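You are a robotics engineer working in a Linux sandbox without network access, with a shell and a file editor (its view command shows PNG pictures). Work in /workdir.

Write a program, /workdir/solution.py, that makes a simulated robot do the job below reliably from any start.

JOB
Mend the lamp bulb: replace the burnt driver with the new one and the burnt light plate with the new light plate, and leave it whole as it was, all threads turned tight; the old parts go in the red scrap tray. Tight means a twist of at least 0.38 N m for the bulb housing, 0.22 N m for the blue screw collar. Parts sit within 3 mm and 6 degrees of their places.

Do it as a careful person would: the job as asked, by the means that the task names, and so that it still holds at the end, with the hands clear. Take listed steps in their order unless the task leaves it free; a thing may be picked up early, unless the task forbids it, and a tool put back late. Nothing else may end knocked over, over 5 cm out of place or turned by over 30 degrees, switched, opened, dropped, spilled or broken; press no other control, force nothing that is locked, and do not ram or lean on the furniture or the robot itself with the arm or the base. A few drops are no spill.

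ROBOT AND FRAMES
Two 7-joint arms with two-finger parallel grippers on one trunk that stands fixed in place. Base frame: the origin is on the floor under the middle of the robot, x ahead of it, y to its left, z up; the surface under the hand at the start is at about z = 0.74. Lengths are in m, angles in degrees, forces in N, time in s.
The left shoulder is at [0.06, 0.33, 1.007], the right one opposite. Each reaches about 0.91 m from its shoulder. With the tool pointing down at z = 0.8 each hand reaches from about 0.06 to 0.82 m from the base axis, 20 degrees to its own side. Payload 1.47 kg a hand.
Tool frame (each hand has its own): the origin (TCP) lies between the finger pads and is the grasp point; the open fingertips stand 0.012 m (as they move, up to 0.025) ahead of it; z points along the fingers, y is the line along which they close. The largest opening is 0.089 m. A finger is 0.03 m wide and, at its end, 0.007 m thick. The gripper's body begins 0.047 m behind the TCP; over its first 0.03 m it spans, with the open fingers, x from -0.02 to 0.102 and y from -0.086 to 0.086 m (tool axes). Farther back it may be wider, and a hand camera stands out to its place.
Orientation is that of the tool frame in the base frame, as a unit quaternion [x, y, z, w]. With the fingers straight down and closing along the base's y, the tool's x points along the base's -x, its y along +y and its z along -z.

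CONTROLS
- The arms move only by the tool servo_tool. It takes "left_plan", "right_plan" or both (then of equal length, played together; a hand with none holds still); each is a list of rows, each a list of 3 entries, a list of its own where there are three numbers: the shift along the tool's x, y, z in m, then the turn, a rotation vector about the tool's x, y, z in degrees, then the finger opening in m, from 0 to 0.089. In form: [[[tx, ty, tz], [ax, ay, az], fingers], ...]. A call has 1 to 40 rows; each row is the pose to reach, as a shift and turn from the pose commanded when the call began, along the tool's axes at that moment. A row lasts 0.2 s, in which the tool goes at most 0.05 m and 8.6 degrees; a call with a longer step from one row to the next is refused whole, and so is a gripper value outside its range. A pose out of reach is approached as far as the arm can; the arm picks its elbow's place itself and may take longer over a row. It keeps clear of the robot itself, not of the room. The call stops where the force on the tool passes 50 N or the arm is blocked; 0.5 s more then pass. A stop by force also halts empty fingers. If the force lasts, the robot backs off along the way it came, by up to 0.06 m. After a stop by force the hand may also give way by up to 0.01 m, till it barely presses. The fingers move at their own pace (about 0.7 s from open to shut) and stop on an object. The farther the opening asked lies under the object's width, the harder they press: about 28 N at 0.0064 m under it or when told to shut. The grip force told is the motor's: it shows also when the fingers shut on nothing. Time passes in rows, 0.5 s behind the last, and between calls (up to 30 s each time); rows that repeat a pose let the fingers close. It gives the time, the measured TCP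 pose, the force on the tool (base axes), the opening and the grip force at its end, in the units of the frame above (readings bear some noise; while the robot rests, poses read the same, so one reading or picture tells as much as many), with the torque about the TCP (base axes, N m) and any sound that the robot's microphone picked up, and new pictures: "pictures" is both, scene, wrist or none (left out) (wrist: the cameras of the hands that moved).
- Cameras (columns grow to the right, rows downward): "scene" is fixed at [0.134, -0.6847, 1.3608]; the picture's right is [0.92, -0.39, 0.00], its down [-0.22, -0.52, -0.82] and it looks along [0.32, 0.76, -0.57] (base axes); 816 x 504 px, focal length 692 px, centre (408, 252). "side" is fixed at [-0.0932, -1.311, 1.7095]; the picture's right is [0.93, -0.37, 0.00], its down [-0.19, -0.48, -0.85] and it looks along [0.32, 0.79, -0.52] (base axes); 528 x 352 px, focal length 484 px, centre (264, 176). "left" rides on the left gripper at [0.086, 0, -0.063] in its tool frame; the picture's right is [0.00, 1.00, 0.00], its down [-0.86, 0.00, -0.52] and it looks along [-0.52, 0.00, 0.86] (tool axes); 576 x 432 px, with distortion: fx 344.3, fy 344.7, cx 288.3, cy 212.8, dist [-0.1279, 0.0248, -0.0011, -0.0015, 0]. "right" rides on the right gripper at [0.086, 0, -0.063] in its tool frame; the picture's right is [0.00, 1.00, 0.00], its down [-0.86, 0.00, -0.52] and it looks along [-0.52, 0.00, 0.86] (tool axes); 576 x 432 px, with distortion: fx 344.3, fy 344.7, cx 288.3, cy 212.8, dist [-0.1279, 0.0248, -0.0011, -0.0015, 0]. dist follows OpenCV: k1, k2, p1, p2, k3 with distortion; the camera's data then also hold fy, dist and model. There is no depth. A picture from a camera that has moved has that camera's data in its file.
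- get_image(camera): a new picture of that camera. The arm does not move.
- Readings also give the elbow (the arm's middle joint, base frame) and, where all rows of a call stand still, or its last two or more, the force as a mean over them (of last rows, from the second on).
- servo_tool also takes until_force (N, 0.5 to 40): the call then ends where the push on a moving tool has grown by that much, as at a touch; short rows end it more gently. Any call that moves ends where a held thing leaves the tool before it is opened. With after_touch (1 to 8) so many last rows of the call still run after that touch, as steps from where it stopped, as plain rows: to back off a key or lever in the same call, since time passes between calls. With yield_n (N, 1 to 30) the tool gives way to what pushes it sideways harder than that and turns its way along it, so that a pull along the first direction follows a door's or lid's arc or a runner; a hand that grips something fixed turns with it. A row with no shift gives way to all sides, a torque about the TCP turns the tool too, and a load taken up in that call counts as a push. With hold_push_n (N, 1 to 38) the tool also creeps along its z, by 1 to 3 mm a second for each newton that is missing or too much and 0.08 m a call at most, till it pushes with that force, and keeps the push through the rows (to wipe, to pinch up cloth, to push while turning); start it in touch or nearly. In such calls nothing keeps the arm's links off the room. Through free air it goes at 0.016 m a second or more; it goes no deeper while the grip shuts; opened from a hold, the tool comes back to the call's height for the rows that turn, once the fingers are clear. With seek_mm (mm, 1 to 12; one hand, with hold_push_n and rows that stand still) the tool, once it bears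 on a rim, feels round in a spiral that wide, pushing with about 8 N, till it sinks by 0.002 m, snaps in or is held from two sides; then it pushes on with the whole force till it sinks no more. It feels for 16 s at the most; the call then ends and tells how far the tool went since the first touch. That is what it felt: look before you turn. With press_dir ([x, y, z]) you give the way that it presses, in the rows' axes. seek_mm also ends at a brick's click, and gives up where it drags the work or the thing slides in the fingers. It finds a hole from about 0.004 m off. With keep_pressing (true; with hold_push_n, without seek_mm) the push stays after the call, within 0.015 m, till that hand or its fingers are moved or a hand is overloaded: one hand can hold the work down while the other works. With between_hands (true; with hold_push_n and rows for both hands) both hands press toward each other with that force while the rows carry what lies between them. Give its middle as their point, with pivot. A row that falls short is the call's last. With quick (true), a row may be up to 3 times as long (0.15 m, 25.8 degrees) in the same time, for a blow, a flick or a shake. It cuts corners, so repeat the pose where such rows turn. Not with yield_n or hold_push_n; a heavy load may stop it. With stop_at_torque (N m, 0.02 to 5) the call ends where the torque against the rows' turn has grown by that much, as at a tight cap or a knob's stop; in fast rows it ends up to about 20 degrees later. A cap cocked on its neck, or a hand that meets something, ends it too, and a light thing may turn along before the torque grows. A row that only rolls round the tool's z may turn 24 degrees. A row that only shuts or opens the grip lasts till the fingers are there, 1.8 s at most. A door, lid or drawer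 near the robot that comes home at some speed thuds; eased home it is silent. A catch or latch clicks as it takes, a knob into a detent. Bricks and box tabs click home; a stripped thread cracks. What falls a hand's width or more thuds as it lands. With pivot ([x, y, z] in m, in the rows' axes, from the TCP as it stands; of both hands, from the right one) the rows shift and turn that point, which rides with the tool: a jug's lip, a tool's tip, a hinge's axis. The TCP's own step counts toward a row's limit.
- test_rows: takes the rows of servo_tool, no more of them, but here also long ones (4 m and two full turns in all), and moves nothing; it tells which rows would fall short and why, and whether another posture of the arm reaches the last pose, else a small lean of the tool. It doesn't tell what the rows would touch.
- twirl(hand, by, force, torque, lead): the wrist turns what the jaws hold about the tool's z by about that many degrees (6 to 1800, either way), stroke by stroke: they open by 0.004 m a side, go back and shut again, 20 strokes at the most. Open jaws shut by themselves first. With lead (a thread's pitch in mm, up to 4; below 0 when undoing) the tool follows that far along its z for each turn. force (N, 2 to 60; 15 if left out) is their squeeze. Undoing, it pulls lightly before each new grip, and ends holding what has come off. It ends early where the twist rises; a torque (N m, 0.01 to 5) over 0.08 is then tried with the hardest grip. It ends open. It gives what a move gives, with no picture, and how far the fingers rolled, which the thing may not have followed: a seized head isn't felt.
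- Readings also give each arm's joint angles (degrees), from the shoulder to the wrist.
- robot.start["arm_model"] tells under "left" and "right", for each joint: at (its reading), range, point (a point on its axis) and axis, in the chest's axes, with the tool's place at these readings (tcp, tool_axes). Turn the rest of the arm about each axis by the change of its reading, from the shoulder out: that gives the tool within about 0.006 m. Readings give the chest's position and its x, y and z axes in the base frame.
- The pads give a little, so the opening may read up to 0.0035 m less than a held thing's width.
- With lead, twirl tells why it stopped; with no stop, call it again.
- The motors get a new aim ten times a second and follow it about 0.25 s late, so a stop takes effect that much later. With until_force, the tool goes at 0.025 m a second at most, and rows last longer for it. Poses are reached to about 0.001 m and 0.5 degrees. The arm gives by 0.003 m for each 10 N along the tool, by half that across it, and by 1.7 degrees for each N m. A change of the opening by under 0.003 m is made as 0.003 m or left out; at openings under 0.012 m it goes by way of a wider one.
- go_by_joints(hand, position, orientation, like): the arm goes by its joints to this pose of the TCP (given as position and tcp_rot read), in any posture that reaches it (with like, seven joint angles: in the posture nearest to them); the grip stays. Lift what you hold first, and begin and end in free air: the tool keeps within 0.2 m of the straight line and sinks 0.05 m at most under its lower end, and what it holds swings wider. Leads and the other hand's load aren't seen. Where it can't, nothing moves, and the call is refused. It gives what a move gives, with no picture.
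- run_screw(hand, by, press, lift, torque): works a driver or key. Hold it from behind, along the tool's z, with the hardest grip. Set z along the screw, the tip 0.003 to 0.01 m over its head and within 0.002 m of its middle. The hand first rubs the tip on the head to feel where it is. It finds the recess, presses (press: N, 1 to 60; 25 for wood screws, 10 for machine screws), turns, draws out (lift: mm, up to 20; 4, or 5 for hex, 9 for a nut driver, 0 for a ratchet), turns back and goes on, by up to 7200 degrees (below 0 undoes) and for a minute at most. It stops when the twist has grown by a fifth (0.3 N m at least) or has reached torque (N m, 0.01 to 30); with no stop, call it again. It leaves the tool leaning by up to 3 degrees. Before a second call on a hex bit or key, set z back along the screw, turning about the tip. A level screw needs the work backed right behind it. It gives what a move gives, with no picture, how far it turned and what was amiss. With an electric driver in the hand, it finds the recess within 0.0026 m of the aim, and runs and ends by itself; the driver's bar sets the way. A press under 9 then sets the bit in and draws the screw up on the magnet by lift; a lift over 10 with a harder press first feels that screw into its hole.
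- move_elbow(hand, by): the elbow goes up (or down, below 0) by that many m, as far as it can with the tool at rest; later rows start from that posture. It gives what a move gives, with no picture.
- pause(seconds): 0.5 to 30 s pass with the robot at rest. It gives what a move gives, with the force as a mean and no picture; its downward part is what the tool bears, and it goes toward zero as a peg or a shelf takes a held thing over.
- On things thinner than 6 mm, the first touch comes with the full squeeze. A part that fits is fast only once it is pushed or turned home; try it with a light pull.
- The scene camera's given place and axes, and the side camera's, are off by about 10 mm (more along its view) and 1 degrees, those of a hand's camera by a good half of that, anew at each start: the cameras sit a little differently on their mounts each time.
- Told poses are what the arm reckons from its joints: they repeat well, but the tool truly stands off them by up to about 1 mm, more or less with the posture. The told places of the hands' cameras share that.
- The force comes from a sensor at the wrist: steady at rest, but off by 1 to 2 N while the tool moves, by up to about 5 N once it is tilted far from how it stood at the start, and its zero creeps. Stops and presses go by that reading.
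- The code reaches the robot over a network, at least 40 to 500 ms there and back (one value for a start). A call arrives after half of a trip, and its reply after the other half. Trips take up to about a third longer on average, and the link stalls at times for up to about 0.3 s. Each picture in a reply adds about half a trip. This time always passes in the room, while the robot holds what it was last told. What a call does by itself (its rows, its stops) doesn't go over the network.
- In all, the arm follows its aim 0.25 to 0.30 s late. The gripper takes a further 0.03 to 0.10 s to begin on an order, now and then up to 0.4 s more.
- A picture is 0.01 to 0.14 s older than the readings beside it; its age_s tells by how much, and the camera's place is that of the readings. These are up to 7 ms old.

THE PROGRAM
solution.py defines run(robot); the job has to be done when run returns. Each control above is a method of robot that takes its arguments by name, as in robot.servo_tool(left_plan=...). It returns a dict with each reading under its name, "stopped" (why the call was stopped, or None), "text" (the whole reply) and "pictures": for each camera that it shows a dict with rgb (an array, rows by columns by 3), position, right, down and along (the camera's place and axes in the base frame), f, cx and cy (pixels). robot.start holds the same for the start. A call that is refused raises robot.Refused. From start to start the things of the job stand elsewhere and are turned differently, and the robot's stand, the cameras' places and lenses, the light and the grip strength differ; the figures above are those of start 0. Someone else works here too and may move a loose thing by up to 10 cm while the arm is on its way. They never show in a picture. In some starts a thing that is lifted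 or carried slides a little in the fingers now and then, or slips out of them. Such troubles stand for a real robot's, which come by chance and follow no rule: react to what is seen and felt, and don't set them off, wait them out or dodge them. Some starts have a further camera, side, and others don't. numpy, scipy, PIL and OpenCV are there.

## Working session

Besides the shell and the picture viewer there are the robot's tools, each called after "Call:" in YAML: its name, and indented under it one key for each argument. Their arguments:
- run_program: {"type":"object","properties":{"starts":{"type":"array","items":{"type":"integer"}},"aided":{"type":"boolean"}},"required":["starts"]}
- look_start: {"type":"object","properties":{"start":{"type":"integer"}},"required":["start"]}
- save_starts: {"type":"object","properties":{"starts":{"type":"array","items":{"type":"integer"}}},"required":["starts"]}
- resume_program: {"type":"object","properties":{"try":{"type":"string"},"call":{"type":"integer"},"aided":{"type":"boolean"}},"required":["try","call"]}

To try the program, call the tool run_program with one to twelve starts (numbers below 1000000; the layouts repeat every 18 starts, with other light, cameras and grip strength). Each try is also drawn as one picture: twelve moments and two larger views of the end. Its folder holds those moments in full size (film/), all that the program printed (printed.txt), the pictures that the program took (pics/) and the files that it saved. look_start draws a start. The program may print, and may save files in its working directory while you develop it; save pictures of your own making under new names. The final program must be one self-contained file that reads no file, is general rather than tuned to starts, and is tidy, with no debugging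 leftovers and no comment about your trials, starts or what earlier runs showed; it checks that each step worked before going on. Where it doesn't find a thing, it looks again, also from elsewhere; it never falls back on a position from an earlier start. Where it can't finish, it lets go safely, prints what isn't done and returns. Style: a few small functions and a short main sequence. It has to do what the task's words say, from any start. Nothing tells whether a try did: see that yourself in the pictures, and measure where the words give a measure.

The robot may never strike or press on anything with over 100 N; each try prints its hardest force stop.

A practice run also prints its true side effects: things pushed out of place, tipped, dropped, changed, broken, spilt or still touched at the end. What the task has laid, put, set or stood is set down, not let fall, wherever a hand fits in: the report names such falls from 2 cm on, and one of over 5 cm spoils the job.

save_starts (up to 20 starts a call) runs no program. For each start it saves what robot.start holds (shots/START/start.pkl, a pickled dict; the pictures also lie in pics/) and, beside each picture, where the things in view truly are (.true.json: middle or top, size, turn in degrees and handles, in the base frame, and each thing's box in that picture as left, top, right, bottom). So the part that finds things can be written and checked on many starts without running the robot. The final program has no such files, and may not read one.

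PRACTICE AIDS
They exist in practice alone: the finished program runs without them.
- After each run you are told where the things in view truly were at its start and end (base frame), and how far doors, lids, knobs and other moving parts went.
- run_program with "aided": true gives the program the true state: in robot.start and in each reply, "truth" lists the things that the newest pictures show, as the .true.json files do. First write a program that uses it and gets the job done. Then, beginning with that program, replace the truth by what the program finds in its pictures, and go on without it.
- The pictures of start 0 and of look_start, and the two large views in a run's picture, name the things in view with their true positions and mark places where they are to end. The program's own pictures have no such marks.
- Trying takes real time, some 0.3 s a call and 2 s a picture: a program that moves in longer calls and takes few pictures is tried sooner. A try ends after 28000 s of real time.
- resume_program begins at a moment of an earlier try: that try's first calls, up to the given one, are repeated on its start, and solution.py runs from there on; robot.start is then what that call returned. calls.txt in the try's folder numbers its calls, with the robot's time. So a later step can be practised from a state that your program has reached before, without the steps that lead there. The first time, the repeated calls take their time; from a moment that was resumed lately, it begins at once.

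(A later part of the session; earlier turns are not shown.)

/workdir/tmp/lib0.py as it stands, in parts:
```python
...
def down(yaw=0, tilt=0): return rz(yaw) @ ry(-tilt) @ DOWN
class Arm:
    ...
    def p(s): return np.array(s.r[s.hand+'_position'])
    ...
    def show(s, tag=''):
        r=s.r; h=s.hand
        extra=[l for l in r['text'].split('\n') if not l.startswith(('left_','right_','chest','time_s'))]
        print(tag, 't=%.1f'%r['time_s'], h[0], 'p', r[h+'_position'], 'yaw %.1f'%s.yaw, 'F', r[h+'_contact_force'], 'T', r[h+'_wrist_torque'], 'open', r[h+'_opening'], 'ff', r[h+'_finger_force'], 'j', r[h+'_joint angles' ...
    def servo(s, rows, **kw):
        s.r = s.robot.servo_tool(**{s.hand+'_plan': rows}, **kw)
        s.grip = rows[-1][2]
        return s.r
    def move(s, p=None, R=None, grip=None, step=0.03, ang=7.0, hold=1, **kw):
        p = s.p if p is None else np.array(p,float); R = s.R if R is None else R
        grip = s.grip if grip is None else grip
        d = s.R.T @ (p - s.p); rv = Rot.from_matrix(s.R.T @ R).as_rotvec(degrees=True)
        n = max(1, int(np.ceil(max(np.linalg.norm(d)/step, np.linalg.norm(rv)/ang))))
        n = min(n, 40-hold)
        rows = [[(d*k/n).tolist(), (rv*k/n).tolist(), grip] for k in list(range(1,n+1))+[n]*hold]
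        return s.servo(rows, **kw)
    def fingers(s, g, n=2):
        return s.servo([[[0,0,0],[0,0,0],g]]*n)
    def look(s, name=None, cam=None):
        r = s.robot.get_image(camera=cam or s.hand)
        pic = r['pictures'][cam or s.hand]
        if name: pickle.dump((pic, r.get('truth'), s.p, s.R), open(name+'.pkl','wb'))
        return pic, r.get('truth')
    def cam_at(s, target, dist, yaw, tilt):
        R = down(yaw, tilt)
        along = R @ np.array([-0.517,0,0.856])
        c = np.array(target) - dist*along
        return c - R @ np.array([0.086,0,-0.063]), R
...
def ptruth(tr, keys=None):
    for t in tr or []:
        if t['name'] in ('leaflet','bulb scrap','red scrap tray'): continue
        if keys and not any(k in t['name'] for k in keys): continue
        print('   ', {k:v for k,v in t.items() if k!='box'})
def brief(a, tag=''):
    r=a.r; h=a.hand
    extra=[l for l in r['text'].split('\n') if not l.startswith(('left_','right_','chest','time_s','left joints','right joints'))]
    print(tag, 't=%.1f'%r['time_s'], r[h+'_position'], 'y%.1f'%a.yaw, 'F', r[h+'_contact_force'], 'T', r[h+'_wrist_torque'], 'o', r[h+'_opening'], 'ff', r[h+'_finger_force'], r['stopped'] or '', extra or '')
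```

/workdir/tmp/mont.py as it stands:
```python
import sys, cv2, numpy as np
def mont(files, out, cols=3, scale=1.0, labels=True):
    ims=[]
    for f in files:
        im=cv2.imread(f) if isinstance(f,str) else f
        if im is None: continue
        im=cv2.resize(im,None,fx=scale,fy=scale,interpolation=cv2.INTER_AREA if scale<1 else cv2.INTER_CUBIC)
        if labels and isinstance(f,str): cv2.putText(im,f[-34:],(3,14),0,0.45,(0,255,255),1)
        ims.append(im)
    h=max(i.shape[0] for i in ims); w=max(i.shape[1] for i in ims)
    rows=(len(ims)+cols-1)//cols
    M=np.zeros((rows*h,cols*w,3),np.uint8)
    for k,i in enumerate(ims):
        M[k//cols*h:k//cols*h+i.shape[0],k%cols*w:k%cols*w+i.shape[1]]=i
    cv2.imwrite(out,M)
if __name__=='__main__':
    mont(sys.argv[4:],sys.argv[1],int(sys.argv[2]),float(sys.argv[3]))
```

View /workdir/tmp/a.png

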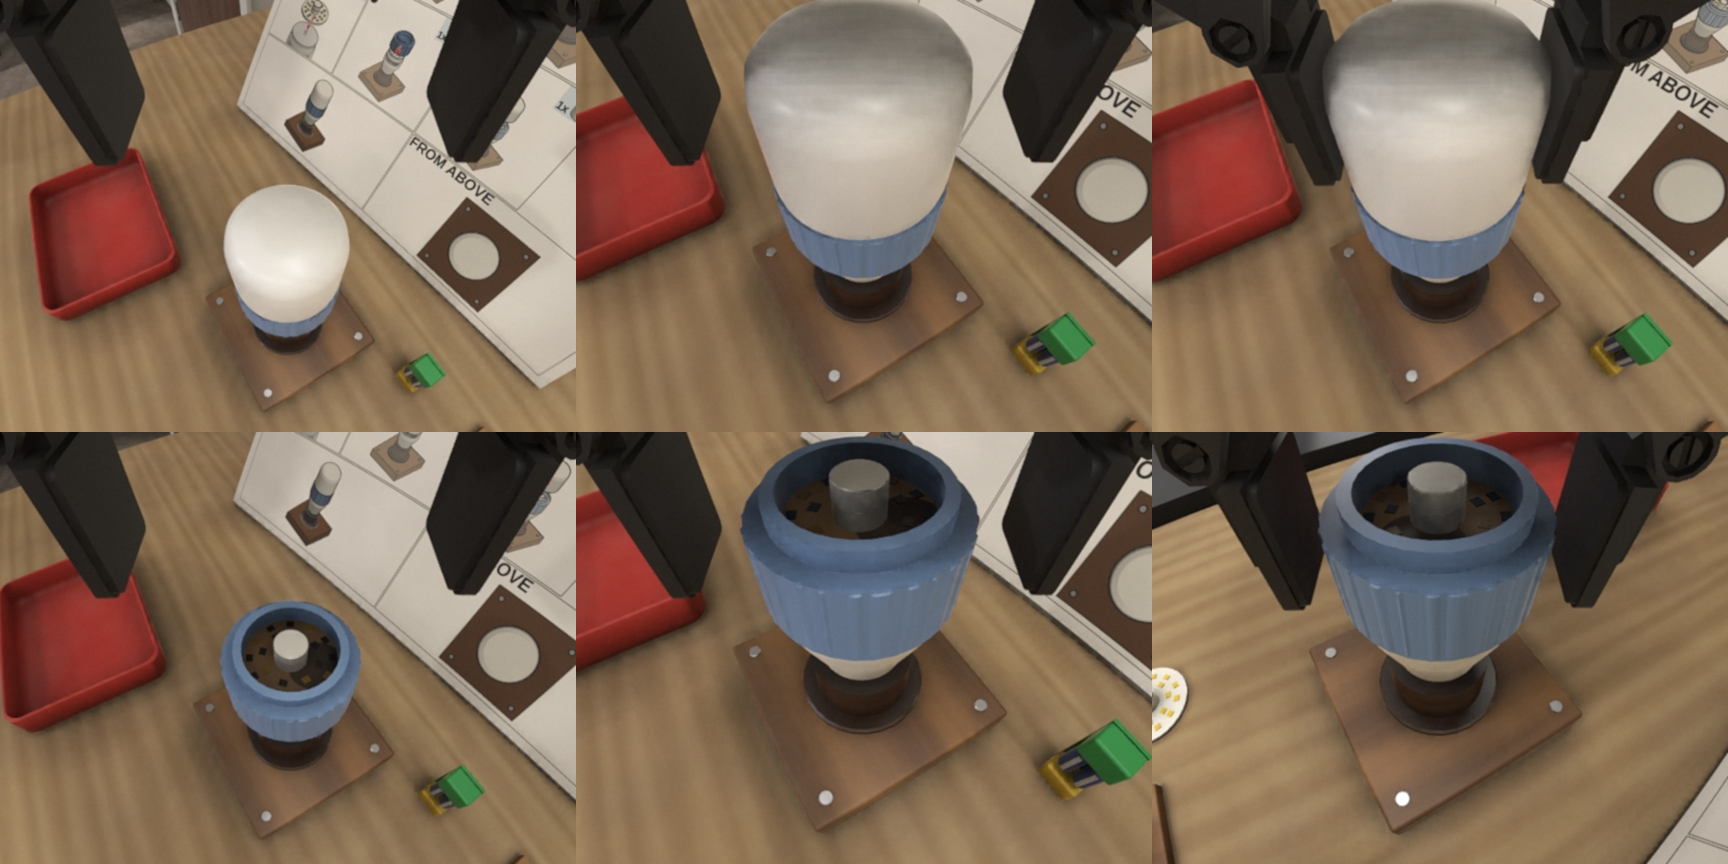

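```bash
cd /workdir; cat > tmp/e3.py <<'E'
def roll(a, deg, dz=0, per=15, **kw):
    n=int(np.ceil(abs(deg)/per))
    return a.servo([[[0,0,dz*k/n],[0,0,deg*k/n],a.grip] for k in list(range(1,n+1))+[n]], **kw)
def run(robot):
    L,a=Arm(robot,'left'),Arm(robot,'right')
    B=np.array([0.445,-0.08,0])
    for i in range(5):
        a.grip=0.075
        roll(a,a.yaw%360-20 ,per=22); brief(a,'back')
        a.fingers(0.054); brief(a,'grip')
        off=False
        for k in range(4):
            roll(a,-45,dz=-0.0004); brief(a,'undo')
        z=a.p[2]
        a.move(a.p+[0,0,0.012],until_force=5,step=0.003); brief(a,'lift')
        ptruth(a.look()[1],['collar'])
        if a.p[2]>z+0.008: break
        a.move([*a.p[:2],z]); a.fingers(0.075)
    a.move(a.p+[0,0,0.05]); a.move(R=down(60)); a.look()
    a.move([0.25,-0.25,0.93],down(60))
    a.move([0.25,-0.25,0.775],down(60)); brief(a)
    a.move([0.25,-0.25,0.75],until_force=3,step=0.002); brief(a)
    a.fingers(0.089); a.move(a.p+[0,0,0.2]); 
    a.move(B+[0,0,0.90],down(60)); ptruth(a.look()[1])
    a.move(B+[0,0,0.878],down(60),grip=0.04); a.look()
    a.move(B+[0,0,0.86],until_force=2,step=0.002); brief(a,'touch'); a.look()
    a.move(a.p+[0,0,0.004]); a.fingers(0.008); brief(a,'grip'); a.look()
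    a.move(a.p+[0,0,0.03],step=0.005); brief(a,'lift'); ptruth(a.look()[1])
    a.move([0.334,0.086,0.9],down(60)); a.move([0.334,0.086,0.79]); a.move([0.334,0.086,0.75],until_force=2,step=0.003); brief(a)
    a.fingers(0.04); a.move(a.p+[0,0,0.15],grip=0.089); 
    a.move(B+[0,0,0.90],down(60)); ptruth(a.look()[1])
    a.move(B+[0,0,0.86],down(60)); a.look()
E
cat tmp/lib0.py tmp/e3.py > solution.py
```

```text
(no output)
```

Call:
resume_program:
  try: "003_start0"
  call: 38
  aided: true

```text
start 0: the program ran to its end; ended at 188 s after 78 calls; force stops 0; side effects: none; picture: runs/004_start0/film.png
truly, at the start (base frame, m): new driver middle [0.504, -0.166, 0.765], turned -88.0 degrees; new light plate middle [0.371, -0.225, 0.747], turned -137.0 degrees; bulb housing middle [0.445, -0.08, 0.798], turned -90.0 degrees; blue screw collar middle [0.445, -0.08, 0.842], turned -90.0 degrees; white diffuser middle [0.445, -0.08, 0.877], turned -90.0 degrees; bulb scrap top [0.334, 0.086, 0.744], turned -93.0 degrees; red scrap tray middle [0.334, 0.086, 0.754], turned -93.0 degrees; leaflet middle [0.653, -0.01, 0.873], turned -81.0 degrees
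truly, at the end (base frame, m): new driver middle [0.504, -0.166, 0.765], turned -88.0 degrees; new light plate middle [0.371, -0.225, 0.747], turned -137.0 degrees; bulb housing middle [0.445, -0.08, 0.798], turned -90.0 degrees; blue screw collar middle [0.445, -0.08, 0.848], turned 176.0 degrees; white diffuser middle [0.331, -0.33, 0.764], turned -90.0 degrees; burnt light plate middle [0.445, -0.08, 0.854], turned -90.0 degrees; bulb scrap top [0.329, 0.089, 0.744], turned -93.0 degrees; leaflet middle [0.653, -0.01, 0.873], turned -81.0 degrees; red scrap tray middle [0.329, 0.089, 0.754], turned -93.0 degrees
 y59.9 F [-0.1, 0.0, -0.5] T [-0.02, -0.01, -0.01] o 0.0168 ff 3.3 stopped in row 5 (right hand): the held thing left the tool; the commanded pose is now the measured one ['stopped in row 5 (right hand): the held thing left the tool; the commanded pose is now the measured one']
    {'name': 'new driver', 'centre': [0.504, -0.166, 0.765], 'size': [0.018, 0.014, 0.05], 'yaw': -88.0, 'tilt': 0, 'foot_top_z': [0.74, 0.79]}
    {'name': 'new light plate', 'centre': [0.371, -0.225, 0.747], 'size': [0.047, 0.045, 0.014], 'yaw': -137.0, 'tilt': 0, 'foot_top_z': [0.74, 0.754]}
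    {'name': 'bulb housing', 'centre': [0.445, -0.08, 0.798], 'size': [0.052, 0.052, 0.072], 'yaw': -90.0, 'tilt': 0, 'foot_top_z': [0.762, 0.834]}
    {'name': 'blue screw collar', 'centre': [0.445, -0.08, 0.848], 'size': [0.059, 0.058, 0.033], 'yaw': 176.0, 'tilt': 0, 'foot_top_z': [0.831, 0.864]}
    {'name': 'white diffuser', 'centre': [0.331, -0.33, 0.764], 'size': [0.058, 0.057, 0.048], 'yaw': -90.0, 'tilt': 0, 'foot_top_z': [0.74, 0.788]}
    {'name': 'burnt light plate', 'centre': [0.445, -0.08, 0.854], 'size': [0.047, 0.045, 0.014], 'yaw': -90.0, 'tilt': 0, 'foot_top_z': [0.847, 0.861]}
 t=178.7 [0.3337, 0.0862, 0.7691] y59.8 F [0.2, 0.5, 0.4] T [-0.05, 0.02, 0.0] o 0.0081 ff 0.1 stopped in row 9 (right hand): the force on the tool changed by as much as was asked; the commanded pose now lies on the row's line, as far along as the tool got ["stopped in row 9 (right hand): the force on the tool changed by as much as was asked; the commanded pose now lies on the row's line, as far along as the tool got"]
    {'name': 'new driver', 'centre': [0.504, -0.166, 0.765], 'size': [0.018, 0.014, 0.05], 'yaw': -88.0, 'tilt': 0, 'foot_top_z': [0.74, 0.79]}
    {'name': 'new light plate', 'centre': [0.371, -0.225, 0.747], 'size': [0.047, 0.045, 0.014], 'yaw': -137.0, 'tilt': 0, 'foot_top_z': [0.74, 0.754]}
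    {'name': 'bulb housing', 'centre': [0.445, -0.08, 0.798], 'size': [0.052, 0.052, 0.072], 'yaw': -90.0, 'tilt': 0, 'foot_top_z': [0.762, 0.834]}
    {'name': 'blue screw collar', 'centre': [0.445, -0.08, 0.848], 'size': [0.059, 0.058, 0.033], 'yaw': 176.0, 'tilt': 0, 'foot_top_z': [0.831, 0.864]}
    {'name': 'white diffuser', 'centre': [0.331, -0.33, 0.764], 'size': [0.058, 0.057, 0.048], 'yaw': -90.0, 'tilt': 0, 'foot_top_z': [0.74, 0.788]}
    {'name': 'burnt light plate', 'centre': [0.445, -0.08, 0.854], 'size': [0.047, 0.045, 0.014], 'yaw': -90.0, 'tilt': 0, 'foot_top_z': [0.847, 0.861]}
```

```bash
cd /workdir; grep -v "'name': '[nbw][eu h]" runs/004_start0/printed.txt | cut -c1-165 | head -75; python3 - <<'E'
import sys,glob; sys.path.insert(0,'tmp')
from mont import *
fs=[f for f in sorted(glob.glob('runs/004_start0/pics/*right.png')) if '000_' not in f]
print(len(fs))
mont([cv2.imread(f)[::-1,::-1].copy() for f in fs[-12:]],'tmp/a.png',4,0.7)
E
```

```text
back t=63.4 [0.4451, -0.0805, 0.8479] y20.0 F [-0.1, -0.1, -0.1] T [-0.01, 0.0, 0.0] o 0.0753 ff 0.0  
grip t=65.1 [0.4449, -0.08, 0.848] y20.1 F [1.5, 2.1, 0.0] T [0.03, 0.02, 0.01] o 0.0585 ff 18.5  
undo t=66.7 [0.445, -0.0801, 0.8482] y64.9 F [0.5, 0.7, 0.3] T [0.0, 0.02, 0.01] o 0.0585 ff 19.1  
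undo t=68.3 [0.4452, -0.08, 0.8485] y110.2 F [0.3, 0.3, 0.1] T [0.01, 0.03, 0.01] o 0.0585 ff 18.8  
undo t=70.0 [0.4452, -0.0802, 0.8488] y155.2 F [2.6, 2.4, -1.5] T [-0.24, 0.1, -0.01] o 0.0585 ff 19.1  
undo t=71.7 [0.4451, -0.0801, 0.8491] y-159.9 F [2.6, 2.7, -3.2] T [-0.04, 0.0, -0.02] o 0.0585 ff 18.8  
lift t=73.0 [0.445, -0.0801, 0.8492] y-160.0 F [0.2, 0.3, -0.1] T [0.0, 0.02, 0.04] o 0.0585 ff 18.5 stopped in row 3 (right hand): the force on the tool changed by 
    {'name': 'blue screw collar', 'centre': [0.445, -0.08, 0.844], 'size': [0.059, 0.058, 0.033], 'yaw': 179.0, 'tilt': 0, 'foot_top_z': [0.827, 0.86]}
back t=79.0 [0.4455, -0.0805, 0.8491] y19.6 F [0.0, 0.3, -0.4] T [-0.05, 0.01, -0.01] o 0.0748 ff 0.0  
grip t=81.2 [0.4451, -0.0802, 0.8491] y19.7 F [1.6, 2.5, -0.1] T [0.03, 0.02, -0.02] o 0.0585 ff 16.6  
undo t=82.9 [0.4452, -0.08, 0.8494] y64.7 F [1.5, 3.5, -0.1] T [0.05, 0.03, -0.02] o 0.0585 ff 16.7  
undo t=84.5 [0.4452, -0.0799, 0.8496] y110.1 F [0.4, 1.0, 0.2] T [0.01, 0.03, 0.0] o 0.0585 ff 16.5  
undo t=86.2 [0.4451, -0.08, 0.8499] y154.9 F [1.4, 1.6, -0.1] T [-0.22, 0.1, -0.02] o 0.0585 ff 16.3  
undo t=87.9 [0.4452, -0.08, 0.8501] y-160.0 F [0.9, 0.8, -1.4] T [-0.03, -0.02, 0.03] o 0.0585 ff 17.3  
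lift t=89.2 [0.4451, -0.08, 0.8501] y-160.1 F [0.0, 0.1, -0.1] T [-0.06, 0.0, 0.04] o 0.0585 ff 16.1 stopped in row 3 (right hand): the force on the tool changed by 
    {'name': 'blue screw collar', 'centre': [0.445, -0.08, 0.845], 'size': [0.059, 0.058, 0.033], 'yaw': -2.0, 'tilt': 0, 'foot_top_z': [0.828, 0.861]}
back t=95.2 [0.4457, -0.0805, 0.8503] y19.9 F [0.1, 0.2, -0.2] T [-0.04, 0.02, 0.01] o 0.0748 ff 0.0  
grip t=97.2 [0.4455, -0.08, 0.8504] y20.0 F [1.6, 2.7, -0.3] T [-0.08, 0.01, -0.02] o 0.0585 ff 16.3  
undo t=98.8 [0.4451, -0.0799, 0.8506] y65.1 F [1.3, 3.3, -0.3] T [0.01, -0.01, -0.04] o 0.0585 ff 17.0  
undo t=100.5 [0.4449, -0.0799, 0.8509] y110.0 F [1.1, 3.0, -0.2] T [0.07, -0.07, -0.03] o 0.058 ff 17.0  
undo t=102.2 [0.445, -0.0802, 0.8511] y155.0 F [-0.7, 3.2, 0.3] T [0.03, -0.11, -0.04] o 0.058 ff 16.9  
undo t=103.8 [0.4449, -0.0804, 0.8516] y-160.1 F [-0.1, 0.6, -0.1] T [0.02, 0.02, 0.02] o 0.058 ff 16.1  
lift t=105.1 [0.4448, -0.0803, 0.8516] y-160.1 F [0.3, 0.5, -0.7] T [0.02, 0.01, 0.03] o 0.058 ff 16.5 stopped in row 2 (right hand): the force on the tool changed b
    {'name': 'blue screw collar', 'centre': [0.445, -0.08, 0.846], 'size': [0.059, 0.058, 0.033], 'yaw': 177.0, 'tilt': 0, 'foot_top_z': [0.829, 0.862]}
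back t=111.1 [0.4456, -0.081, 0.8517] y20.0 F [-0.3, 0.0, -0.2] T [-0.02, -0.04, 0.0] o 0.0745 ff 0.0  
grip t=113.3 [0.4453, -0.0798, 0.852] y20.3 F [1.5, 2.4, -0.2] T [0.21, -0.06, -0.01] o 0.058 ff 16.7  
undo t=115.0 [0.4452, -0.0797, 0.8522] y65.2 F [1.5, 3.3, -0.2] T [0.0, -0.02, -0.02] o 0.058 ff 16.2  
undo t=116.6 [0.445, -0.0798, 0.8524] y110.4 F [1.9, 3.6, -0.2] T [-0.05, 0.02, -0.03] o 0.058 ff 16.4  
undo t=118.3 [0.445, -0.08, 0.8526] y155.5 F [-1.6, 2.4, 1.1] T [-0.22, 0.05, -0.01] o 0.058 ff 16.4  
undo t=119.9 [0.445, -0.0802, 0.8529] y-159.8 F [-0.2, 1.5, 0.1] T [-0.13, -0.01, 0.01] o 0.058 ff 16.3  
lift t=121.2 [0.445, -0.0801, 0.8529] y-159.9 F [0.2, 0.9, -0.5] T [-0.06, -0.01, 0.02] o 0.058 ff 16.2 stopped in row 2 (right hand): the force on the tool changed 
    {'name': 'blue screw collar', 'centre': [0.445, -0.08, 0.847], 'size': [0.059, 0.058, 0.033], 'yaw': -3.0, 'tilt': 0, 'foot_top_z': [0.83, 0.863]}
back t=127.4 [0.4453, -0.0804, 0.8531] y19.7 F [0.1, 0.3, -0.2] T [-0.05, 0.01, 0.0] o 0.0753 ff 0.1  
grip t=129.1 [0.4451, -0.0801, 0.853] y19.9 F [1.5, 2.4, -0.2] T [-0.03, 0.0, -0.02] o 0.058 ff 18.5  
undo t=130.7 [0.4452, -0.0801, 0.8532] y64.8 F [0.2, 1.1, 0.5] T [-0.05, -0.01, 0.04] o 0.058 ff 18.2  
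undo t=132.3 [0.4452, -0.0801, 0.8535] y110.2 F [0.8, 0.8, 0.2] T [-0.01, 0.02, 0.02] o 0.058 ff 18.4  
undo t=134.0 [0.4454, -0.0802, 0.8538] y155.2 F [0.6, 1.3, -0.1] T [-0.1, 0.01, 0.01] o 0.058 ff 18.5  
undo t=135.7 [0.4453, -0.0801, 0.8541] y-159.9 F [1.6, 1.2, -1.6] T [-0.04, 0.0, 0.02] o 0.058 ff 18.7  
lift t=136.9 [0.4454, -0.0801, 0.854] y-160.0 F [0.5, 0.6, -0.1] T [-0.06, 0.03, 0.03] o 0.058 ff 18.2 stopped in row 2 (right hand): the force on the tool changed b
    {'name': 'blue screw collar', 'centre': [0.445, -0.08, 0.848], 'size': [0.059, 0.058, 0.033], 'yaw': 176.0, 'tilt': 0, 'foot_top_z': [0.831, 0.864]}
 t=152.7 [0.25, -0.2511, 0.7752] y60.0 F [0.0, 0.2, -0.2] T [-0.04, -0.01, -0.01] o 0.0753 ff 0.0  
 t=155.9 [0.2504, -0.2497, 0.7573] y60.0 F [0.3, 0.2, 0.8] T [-0.02, 0.0, -0.02] o 0.0753 ff 0.2 stopped in row 12 (right hand): the force on the tool changed by as 
    {'name': 'blue screw collar', 'centre': [0.445, -0.08, 0.848], 'size': [0.059, 0.058, 0.033], 'yaw': 176.0, 'tilt': 0, 'foot_top_z': [0.831, 0.864]}
touch t=166.2 [0.4454, -0.0797, 0.8821] y60.0 F [-0.1, 0.0, 0.4] T [-0.05, -0.04, 0.0] o 0.0479 ff 27.2 stopped in row 2 (right hand): the force on the tool changed 
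grip t=169.2 [0.4452, -0.0798, 0.8821] y60.0 F [3.4, 2.4, -8.6] T [-0.01, -0.15, 0.0] o 0.0479 ff 27.5  
lift t=171.3 [0.4457, -0.08, 0.9053] y59.9 F [-0.1, 0.0, -0.5] T [-0.02, -0.01, -0.01] o 0.0168 ff 3.3 stopped in row 5 (right hand): the held thing left the tool; t
    {'name': 'blue screw collar', 'centre': [0.445, -0.08, 0.848], 'size': [0.059, 0.058, 0.033], 'yaw': 176.0, 'tilt': 0, 'foot_top_z': [0.831, 0.864]}
 t=178.7 [0.3337, 0.0862, 0.7691] y59.8 F [0.2, 0.5, 0.4] T [-0.05, 0.02, 0.0] o 0.0081 ff 0.1 stopped in row 9 (right hand): the force on the tool changed by as muc
    {'name': 'blue screw collar', 'centre': [0.445, -0.08, 0.848], 'size': [0.059, 0.058, 0.033], 'yaw': 176.0, 'tilt': 0, 'foot_top_z': [0.831, 0.864]}
14
```

View /workdir/tmp/a.png

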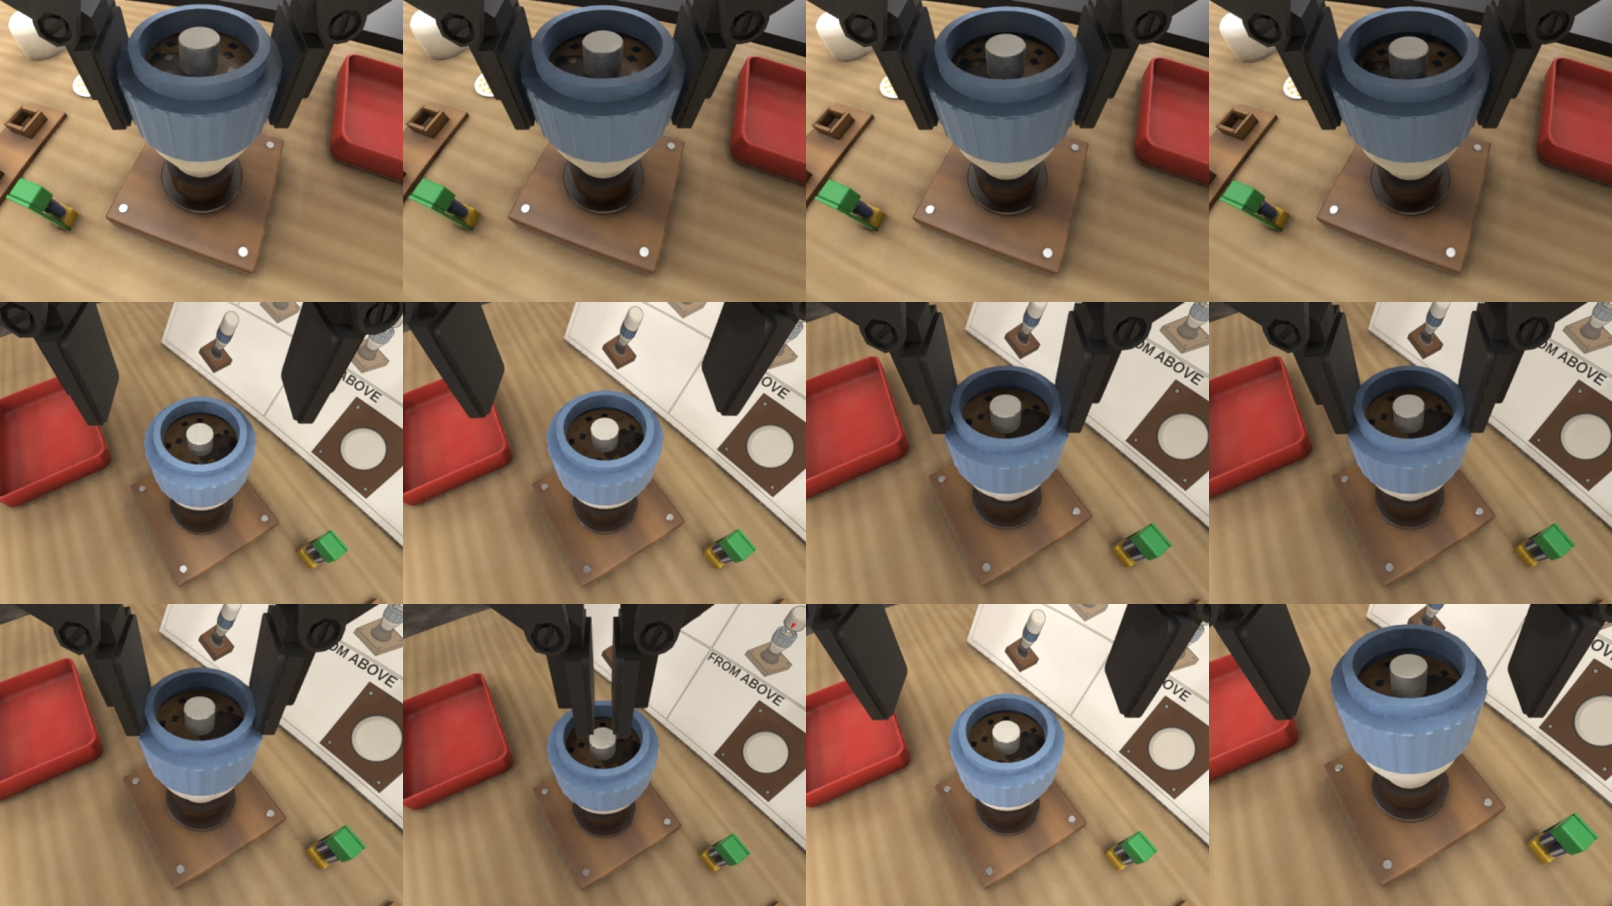

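```bash
cd /workdir; grep -n " 13[67]\.\| 138\." runs/004_start0/calls.txt; sed -i "s/r\['stopped'\] or '', extra or '')\$/[e[:110] for e in extra] or '')/" tmp/lib0.py; sed -i "s/for i in range(5):/for i in range(8):\n        a.fingers(0.075)/; s/roll(a,a.yaw%360-20 ,per=22); brief(a,'back')/roll(a,a.yaw%360-20 ,per=22)/; s/roll(a,-45,dz=-0.0004); brief(a,'undo')/roll(a,-45,dz=-0.00025)/; s/a.move(\[\*a.p\[:2\],z\]); a.fingers(0.075)/a.move([*a.p[:2],z])/; s/ptruth(a.look()\[1\])/ptruth(a.look()[1],['burnt','sink','heat','collar'])/" tmp/e3.py; cat tmp/lib0.py tmp/e3.py > solution.py
```

```text
85:85 136.9 s servo_tool
86:86 137.3 s get_image
87:87 138.7 s servo_tool
```

Call:
resume_program:
  try: "004_start0"
  call: 87
  aided: true

```text
start 0: the program ran to its end; ended at 202 s after 37 calls; force stops 0; side effects: none; picture: runs/005_start0/film.png
truly, at the start (base frame, m): new driver middle [0.504, -0.166, 0.765], turned -88.0 degrees; new light plate middle [0.371, -0.225, 0.747], turned -137.0 degrees; bulb housing middle [0.445, -0.08, 0.798], turned -90.0 degrees; blue screw collar middle [0.445, -0.08, 0.842], turned -90.0 degrees; white diffuser middle [0.445, -0.08, 0.877], turned -90.0 degrees; bulb scrap top [0.334, 0.086, 0.744], turned -93.0 degrees; red scrap tray middle [0.334, 0.086, 0.754], turned -93.0 degrees; leaflet middle [0.653, -0.01, 0.873], turned -81.0 degrees
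truly, at the end (base frame, m): new driver middle [0.504, -0.166, 0.765], turned -88.0 degrees; cooling cup middle [0.445, -0.08, 0.842], turned -90.0 degrees; new light plate middle [0.371, -0.225, 0.747], turned -137.0 degrees; bulb housing middle [0.445, -0.08, 0.798], turned -90.0 degrees; blue screw collar middle [0.251, -0.25, 0.756], turned -144.0 degrees; white diffuser middle [0.331, -0.33, 0.764], turned -90.0 degrees; burnt light plate middle [0.334, 0.086, 0.751], turned -90.0 degrees; bulb scrap top [0.334, 0.086, 0.744], turned -93.0 degrees; leaflet middle [0.653, -0.01, 0.873], turned -81.0 degrees; red scrap tray middle [0.334, 0.086, 0.754], turned -93.0 degrees
grip t=144.6 [0.4452, -0.08, 0.8548] y19.9 F [1.3, 2.4, -0.3] T [-0.01, -0.02, -0.01] o 0.058 ff 19.0 
lift t=153.2 [0.4454, -0.0808, 0.8668] y-160.2 F [-0.2, 0.2, -0.5] T [-0.04, -0.02, -0.01] o 0.058 ff 19.0 
    {'name': 'blue screw collar', 'centre': [0.445, -0.081, 0.86], 'size': [0.059, 0.058, 0.033], 'yaw': -4.0, 'tilt': 0, 'foot_top_z': [0.843, 0.877]}
 t=166.6 [0.2496, -0.2504, 0.7746] y59.7 F [-0.1, 0.2, -0.2] T [-0.03, -0.02, -0.01] o 0.058 ff 18.3 
 t=169.0 [0.2508, -0.2504, 0.7635] y59.7 F [0.1, -0.1, -0.2] T [0.01, 0.02, 0.0] o 0.058 ff 19.1 ['stopped in row 8 (right hand): the force on the tool changed by as much as was asked; the commanded pose now l']
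    {'name': 'blue screw collar', 'centre': [0.251, -0.25, 0.756], 'size': [0.059, 0.058, 0.033], 'yaw': -144.0, 'tilt': 0, 'foot_top_z': [0.74, 0.773]}
    {'name': 'burnt light plate', 'centre': [0.445, -0.08, 0.854], 'size': [0.047, 0.045, 0.014], 'yaw': -90.0, 'tilt': 0, 'foot_top_z': [0.847, 0.861]}
touch t=180.0 [0.4451, -0.0802, 0.8736] y60.1 F [-0.2, 0.1, 0.2] T [-0.03, -0.03, -0.01] o 0.0403 ff 0.0 ['stopped in row 5 (right hand): the force on the tool changed by as much as was asked; the commanded pose now l']
grip t=183.6 [0.4449, -0.0805, 0.8781] y60.1 F [-0.3, 0.1, 0.0] T [-0.02, -0.04, -0.01] o 0.0137 ff 17.9 
lift t=186.5 [0.4452, -0.0805, 0.9079] y60.1 F [-0.1, 0.1, -0.4] T [-0.01, -0.01, -0.01] o 0.0137 ff 18.6 
    {'name': 'blue screw collar', 'centre': [0.251, -0.25, 0.756], 'size': [0.059, 0.058, 0.033], 'yaw': -144.0, 'tilt': 0, 'foot_top_z': [0.74, 0.773]}
    {'name': 'burnt light plate', 'centre': [0.445, -0.079, 0.884], 'size': [0.047, 0.045, 0.014], 'yaw': -90.0, 'tilt': 0, 'foot_top_z': [0.877, 0.891]}
 t=193.5 [0.3342, 0.0854, 0.7749] y60.3 F [0.0, 0.2, 0.0] T [-0.02, 0.0, 0.0] o 0.0137 ff 17.8 ['stopped in row 7 (right hand): the force on the tool changed by as much as was asked; the commanded pose now l']
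    {'name': 'blue screw collar', 'centre': [0.251, -0.25, 0.756], 'size': [0.059, 0.058, 0.033], 'yaw': -144.0, 'tilt': 0, 'foot_top_z': [0.74, 0.773]}
    {'name': 'burnt light plate', 'centre': [0.334, 0.086, 0.751], 'size': [0.047, 0.045, 0.014], 'yaw': -90.0, 'tilt': 0, 'foot_top_z': [0.744, 0.758]}
```

```bash
cd /workdir; cat > tmp/show.py <<'E'
import sys,glob,os; sys.path.insert(0,'/workdir/tmp')
from mont import *
d=sys.argv[1]
if d=='last': d=sorted(glob.glob('/workdir/runs/*'))[-1]
else: d=glob.glob('/workdir/runs/'+d+'*')[0]
sel=sys.argv[2]; cols=int(sys.argv[3]); sc=float(sys.argv[4])
fs=[f for f in sorted(glob.glob(d+'/pics/*.png'),key=lambda f:int(os.path.basename(f).split('_')[0])) if '/000_' not in f]
print(d,len(fs))
fs=eval('fs['+sel+']') if ':' in sel else [fs[int(i)] for i in sel.split(',')]
ims=[]
for f in fs:
    im=cv2.imread(f)
    if 'scene' in f or 'side' in f: im=cv2.resize(im,(576,356))
    else: im=im[::-1,::-1].copy()
    cv2.putText(im,os.path.basename(f),(3,425),0,0.6,(0,255,255),2); ims.append(im)
mont(ims,'/workdir/tmp/a.png',cols,sc)
E
cut -c1-200 $(ls -d runs/* | tail -1)/printed.txt; python3 tmp/show.py last -9: 3 0.9
```

```text
grip t=144.6 [0.4452, -0.08, 0.8548] y19.9 F [1.3, 2.4, -0.3] T [-0.01, -0.02, -0.01] o 0.058 ff 19.0 
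lift t=153.2 [0.4454, -0.0808, 0.8668] y-160.2 F [-0.2, 0.2, -0.5] T [-0.04, -0.02, -0.01] o 0.058 ff 19.0 
    {'name': 'blue screw collar', 'centre': [0.445, -0.081, 0.86], 'size': [0.059, 0.058, 0.033], 'yaw': -4.0, 'tilt': 0, 'foot_top_z': [0.843, 0.877]}
 t=166.6 [0.2496, -0.2504, 0.7746] y59.7 F [-0.1, 0.2, -0.2] T [-0.03, -0.02, -0.01] o 0.058 ff 18.3 
 t=169.0 [0.2508, -0.2504, 0.7635] y59.7 F [0.1, -0.1, -0.2] T [0.01, 0.02, 0.0] o 0.058 ff 19.1 ['stopped in row 8 (right hand): the force on the tool changed by as much as was asked; the commanded p
    {'name': 'blue screw collar', 'centre': [0.251, -0.25, 0.756], 'size': [0.059, 0.058, 0.033], 'yaw': -144.0, 'tilt': 0, 'foot_top_z': [0.74, 0.773]}
    {'name': 'burnt light plate', 'centre': [0.445, -0.08, 0.854], 'size': [0.047, 0.045, 0.014], 'yaw': -90.0, 'tilt': 0, 'foot_top_z': [0.847, 0.861]}
touch t=180.0 [0.4451, -0.0802, 0.8736] y60.1 F [-0.2, 0.1, 0.2] T [-0.03, -0.03, -0.01] o 0.0403 ff 0.0 ['stopped in row 5 (right hand): the force on the tool changed by as much as was asked; the com
grip t=183.6 [0.4449, -0.0805, 0.8781] y60.1 F [-0.3, 0.1, 0.0] T [-0.02, -0.04, -0.01] o 0.0137 ff 17.9 
lift t=186.5 [0.4452, -0.0805, 0.9079] y60.1 F [-0.1, 0.1, -0.4] T [-0.01, -0.01, -0.01] o 0.0137 ff 18.6 
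    {'name': 'blue screw collar', 'centre': [0.251, -0.25, 0.756], 'size': [0.059, 0.058, 0.033], 'yaw': -144.0, 'tilt': 0, 'foot_top_z': [0.74, 0.773]}
    {'name': 'burnt light plate', 'centre': [0.445, -0.079, 0.884], 'size': [0.047, 0.045, 0.014], 'yaw': -90.0, 'tilt': 0, 'foot_top_z': [0.877, 0.891]}
 t=193.5 [0.3342, 0.0854, 0.7749] y60.3 F [0.0, 0.2, 0.0] T [-0.02, 0.0, 0.0] o 0.0137 ff 17.8 ['stopped in row 7 (right hand): the force on the tool changed by as much as was asked; the commanded pos
    {'name': 'blue screw collar', 'centre': [0.251, -0.25, 0.756], 'size': [0.059, 0.058, 0.033], 'yaw': -144.0, 'tilt': 0, 'foot_top_z': [0.74, 0.773]}
    {'name': 'burnt light plate', 'centre': [0.334, 0.086, 0.751], 'size': [0.047, 0.045, 0.014], 'yaw': -90.0, 'tilt': 0, 'foot_top_z': [0.744, 0.758]}
/workdir/runs/005_start0 9
```

View /workdir/tmp/a.png

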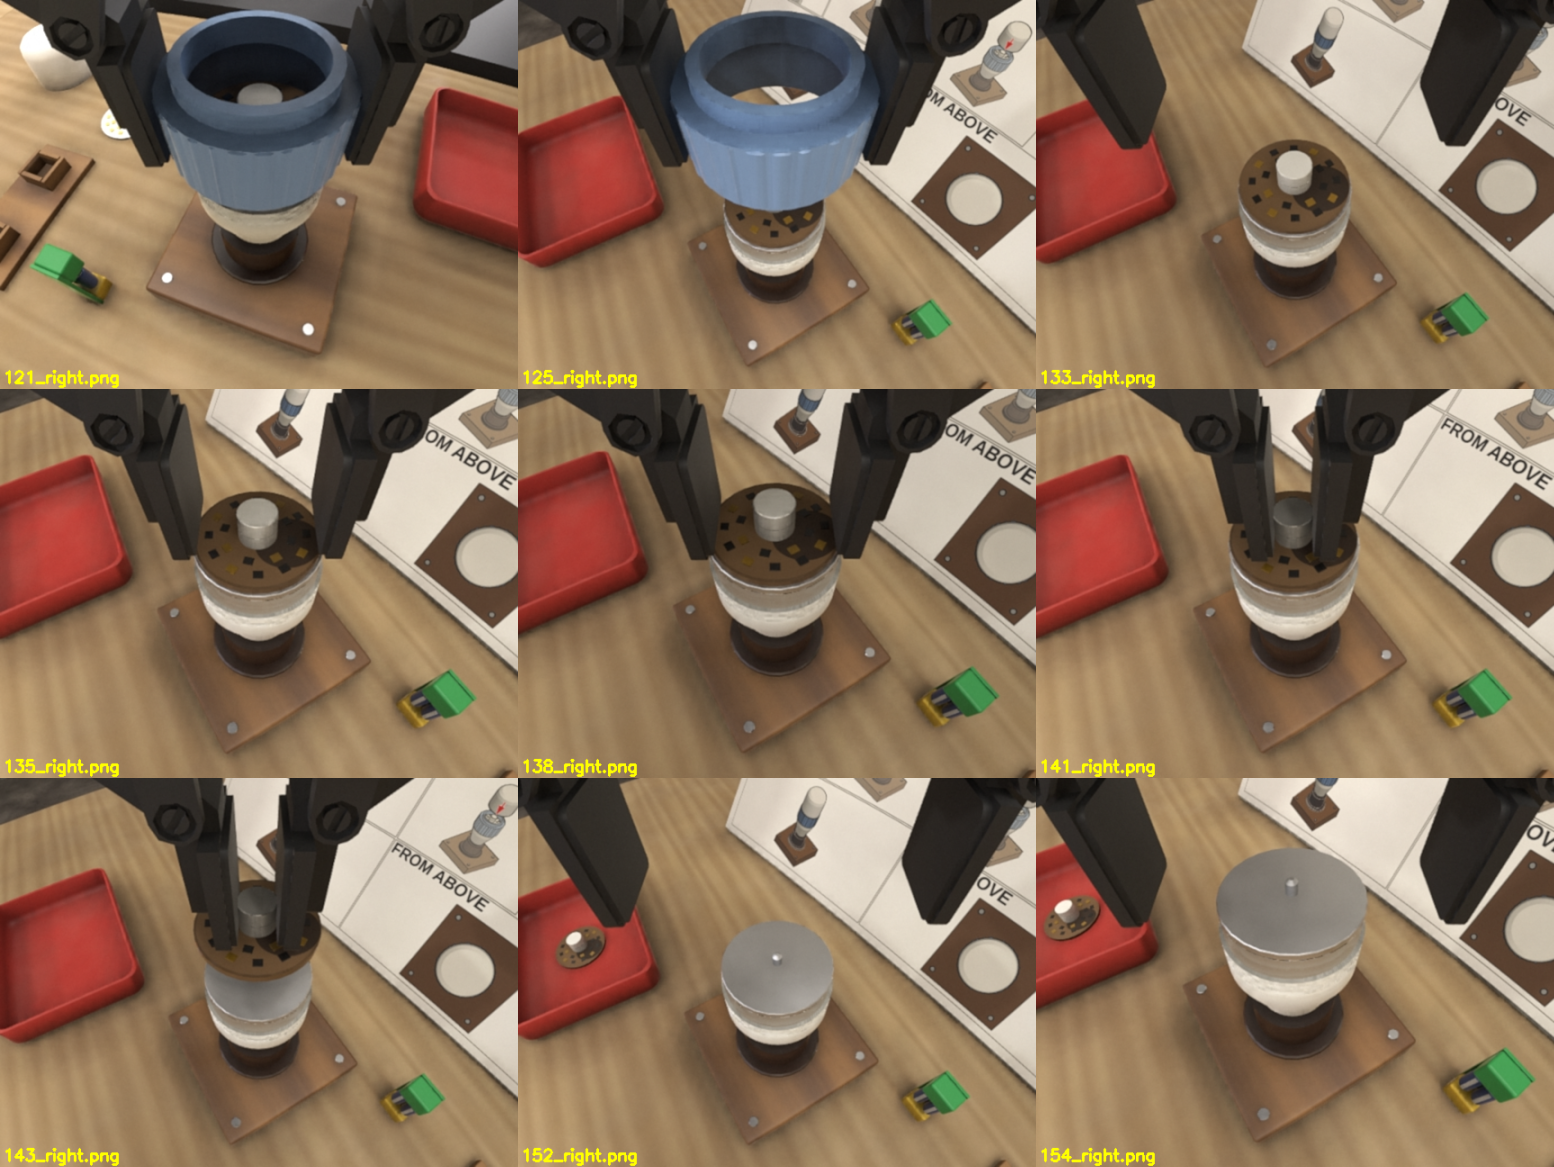

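```bash
cd /workdir; tail -2 runs/005_start0/calls.txt; cat > tmp/e4.py <<'E'
def run(robot):
    L,a=Arm(robot,'left'),Arm(robot,'right')
    B=np.array([0.445,-0.08,0])
    a.move(B+[0,-0.05,0.93],down(90))
    p,R=a.cam_at([0.445,-0.08,0.83],0.16,90,45)
    a.move(p,R); ptruth(a.look()[1],['cup'])
    a.move(B+[0,-0.05,0.93],down(90))
    a.move(B+[0,0,0.9],down(90)); a.move(B+[0,0,0.859],down(90),grip=0.07); a.look()
    a.fingers(0.044); brief(a,'grip')
    for k in range(4):
        a.servo([[[0,0,-0.002],[0,0,0],a.grip]]*2); brief(a,'pull')
    a.move(a.p+[0,0,0.05]); ptruth(a.look()[1],['cup','burnt'])
    a.move([0.42,-0.38,0.9]); a.move([0.42,-0.38,0.785]); a.move([0.42,-0.38,0.75],until_force=3,step=0.002); brief(a)
    a.fingers(0.089); a.move(a.p+[0,0,0.05]); ptruth(a.look()[1],['cup']); a.move(a.p+[0,0,0.12]); 
    for yaw,tilt,d in [(90,0,0.16),(90,-25,0.16),(0,-25,0.16),(180,-20,0.16)]:
        p,R=a.cam_at([0.445,-0.08,0.81],d,yaw,tilt)
        a.move([*p[:2],0.95],R); a.move(p,R); brief(a); ptruth(a.look()[1],['burnt d']); a.move(a.p+[0,0,0.04])
    a.move(B+[0,0,0.9],down(90))
E
cat tmp/lib0.py tmp/e4.py > solution.py
```

```text
123 201.8 s servo_tool
124 202.1 s get_image
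```

Call:
resume_program:
  try: "005_start0"
  call: 124
  aided: true

```text
start 0: the program ran to its end; ended at 269 s after 38 calls; force stops 0; side effects: none; picture: runs/006_start0/film.png
truly, at the start (base frame, m): new driver middle [0.504, -0.166, 0.765], turned -88.0 degrees; new light plate middle [0.371, -0.225, 0.747], turned -137.0 degrees; bulb housing middle [0.445, -0.08, 0.798], turned -90.0 degrees; blue screw collar middle [0.445, -0.08, 0.842], turned -90.0 degrees; white diffuser middle [0.445, -0.08, 0.877], turned -90.0 degrees; bulb scrap top [0.334, 0.086, 0.744], turned -93.0 degrees; red scrap tray middle [0.334, 0.086, 0.754], turned -93.0 degrees; leaflet middle [0.653, -0.01, 0.873], turned -81.0 degrees
truly, at the end (base frame, m): new driver middle [0.504, -0.166, 0.765], turned -88.0 degrees; new light plate middle [0.371, -0.225, 0.747], turned -137.0 degrees; bulb housing middle [0.445, -0.08, 0.798], turned -90.0 degrees; blue screw collar middle [0.251, -0.25, 0.756], turned -144.0 degrees; white diffuser middle [0.331, -0.33, 0.764], turned -90.0 degrees; burnt driver middle [0.445, -0.08, 0.817], turned -90.0 degrees; burnt light plate middle [0.334, 0.086, 0.751], turned -90.0 degrees; bulb scrap top [0.334, 0.086, 0.744], turned -93.0 degrees; leaflet middle [0.653, -0.01, 0.873], turned -81.0 degrees; red scrap tray middle [0.334, 0.086, 0.754], turned -93.0 degrees
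    {'name': 'cooling cup', 'centre': [0.445, -0.08, 0.842], 'size': [0.049, 0.049, 0.023], 'yaw': -90.0, 'tilt': 0, 'foot_top_z': [0.83, 0.853]}
grip t=215.3 [0.4451, -0.0801, 0.8589] y90.3 F [0.0, 0.2, -0.2] T [-0.03, 0.0, -0.01] o 0.0487 ff 16.5 
pull t=216.5 [0.4452, -0.0801, 0.8612] y90.3 F [0.0, 0.2, -0.5] T [-0.04, 0.0, -0.01] o 0.0487 ff 16.4 
pull t=217.8 [0.4451, -0.0801, 0.863] y90.3 F [0.1, 0.4, -0.5] T [-0.06, 0.01, 0.0] o 0.0487 ff 16.7 
pull t=219.0 [0.4454, -0.0801, 0.8648] y90.3 F [0.1, 0.2, -0.4] T [-0.03, 0.01, 0.0] o 0.0487 ff 15.7 
pull t=220.3 [0.4448, -0.0802, 0.8667] y90.3 F [0.1, 0.1, -0.4] T [-0.02, 0.0, 0.0] o 0.0487 ff 16.6 
    {'name': 'cooling cup', 'centre': [0.445, -0.08, 0.9], 'size': [0.049, 0.049, 0.023], 'yaw': -90.0, 'tilt': 0, 'foot_top_z': [0.888, 0.911]}
    {'name': 'burnt driver', 'centre': [0.445, -0.08, 0.817], 'size': [0.018, 0.014, 0.05], 'yaw': -90.0, 'tilt': 0, 'foot_top_z': [0.792, 0.842]}
    {'name': 'burnt light plate', 'centre': [0.334, 0.086, 0.751], 'size': [0.047, 0.045, 0.014], 'yaw': -90.0, 'tilt': 0, 'foot_top_z': [0.744, 0.758]}
 t=230.2 [0.4204, -0.3801, 0.7685] y90.3 F [0.1, -0.2, -0.1] T [0.03, 0.01, -0.02] o 0.0487 ff 15.8 ['stopped in row 10 (right hand): the force on the tool changed by as much as was asked; the commanded pose now ']
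    {'name': 'cooling cup', 'centre': [0.42, -0.38, 0.751], 'size': [0.049, 0.049, 0.023], 'yaw': -90.0, 'tilt': 0, 'foot_top_z': [0.74, 0.763]}
 t=240.5 [0.4446, -0.0774, 0.8836] y90.2 F [-0.1, 0.2, -0.1] T [-0.03, -0.02, 0.0] o 0.0885 ff 0.0 
    {'name': 'burnt driver', 'centre': [0.445, -0.08, 0.817], 'size': [0.018, 0.014, 0.05], 'yaw': -90.0, 'tilt': 0, 'foot_top_z': [0.792, 0.842]}
 t=245.9 [0.4444, -0.0463, 0.8753] y90.0 F [-0.2, -0.2, 0.1] T [-0.01, -0.04, -0.01] o 0.0885 ff 0.2 
    {'name': 'burnt driver', 'centre': [0.445, -0.08, 0.817], 'size': [0.018, 0.014, 0.05], 'yaw': -90.0, 'tilt': 0, 'foot_top_z': [0.792, 0.842]}
 t=253.1 [0.4795, -0.0813, 0.8747] y-0.0 F [0.0, 0.2, -0.1] T [-0.04, 0.03, 0.03] o 0.0885 ff 0.0 
    {'name': 'burnt driver', 'centre': [0.445, -0.08, 0.817], 'size': [0.018, 0.014, 0.05], 'yaw': -90.0, 'tilt': 0, 'foot_top_z': [0.792, 0.842]}
 t=262.9 [0.4167, -0.0796, 0.879] y179.8 F [-0.1, 0.2, 0.0] T [-0.03, -0.03, -0.01] o 0.0885 ff 0.0 
    {'name': 'burnt driver', 'centre': [0.445, -0.08, 0.817], 'size': [0.018, 0.014, 0.05], 'yaw': -90.0, 'tilt': 0, 'foot_top_z': [0.792, 0.842]}
```

```bash
cd /workdir; python3 tmp/show.py last -8: 3 1.0
```

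```text
/workdir/runs/006_start0 9
```

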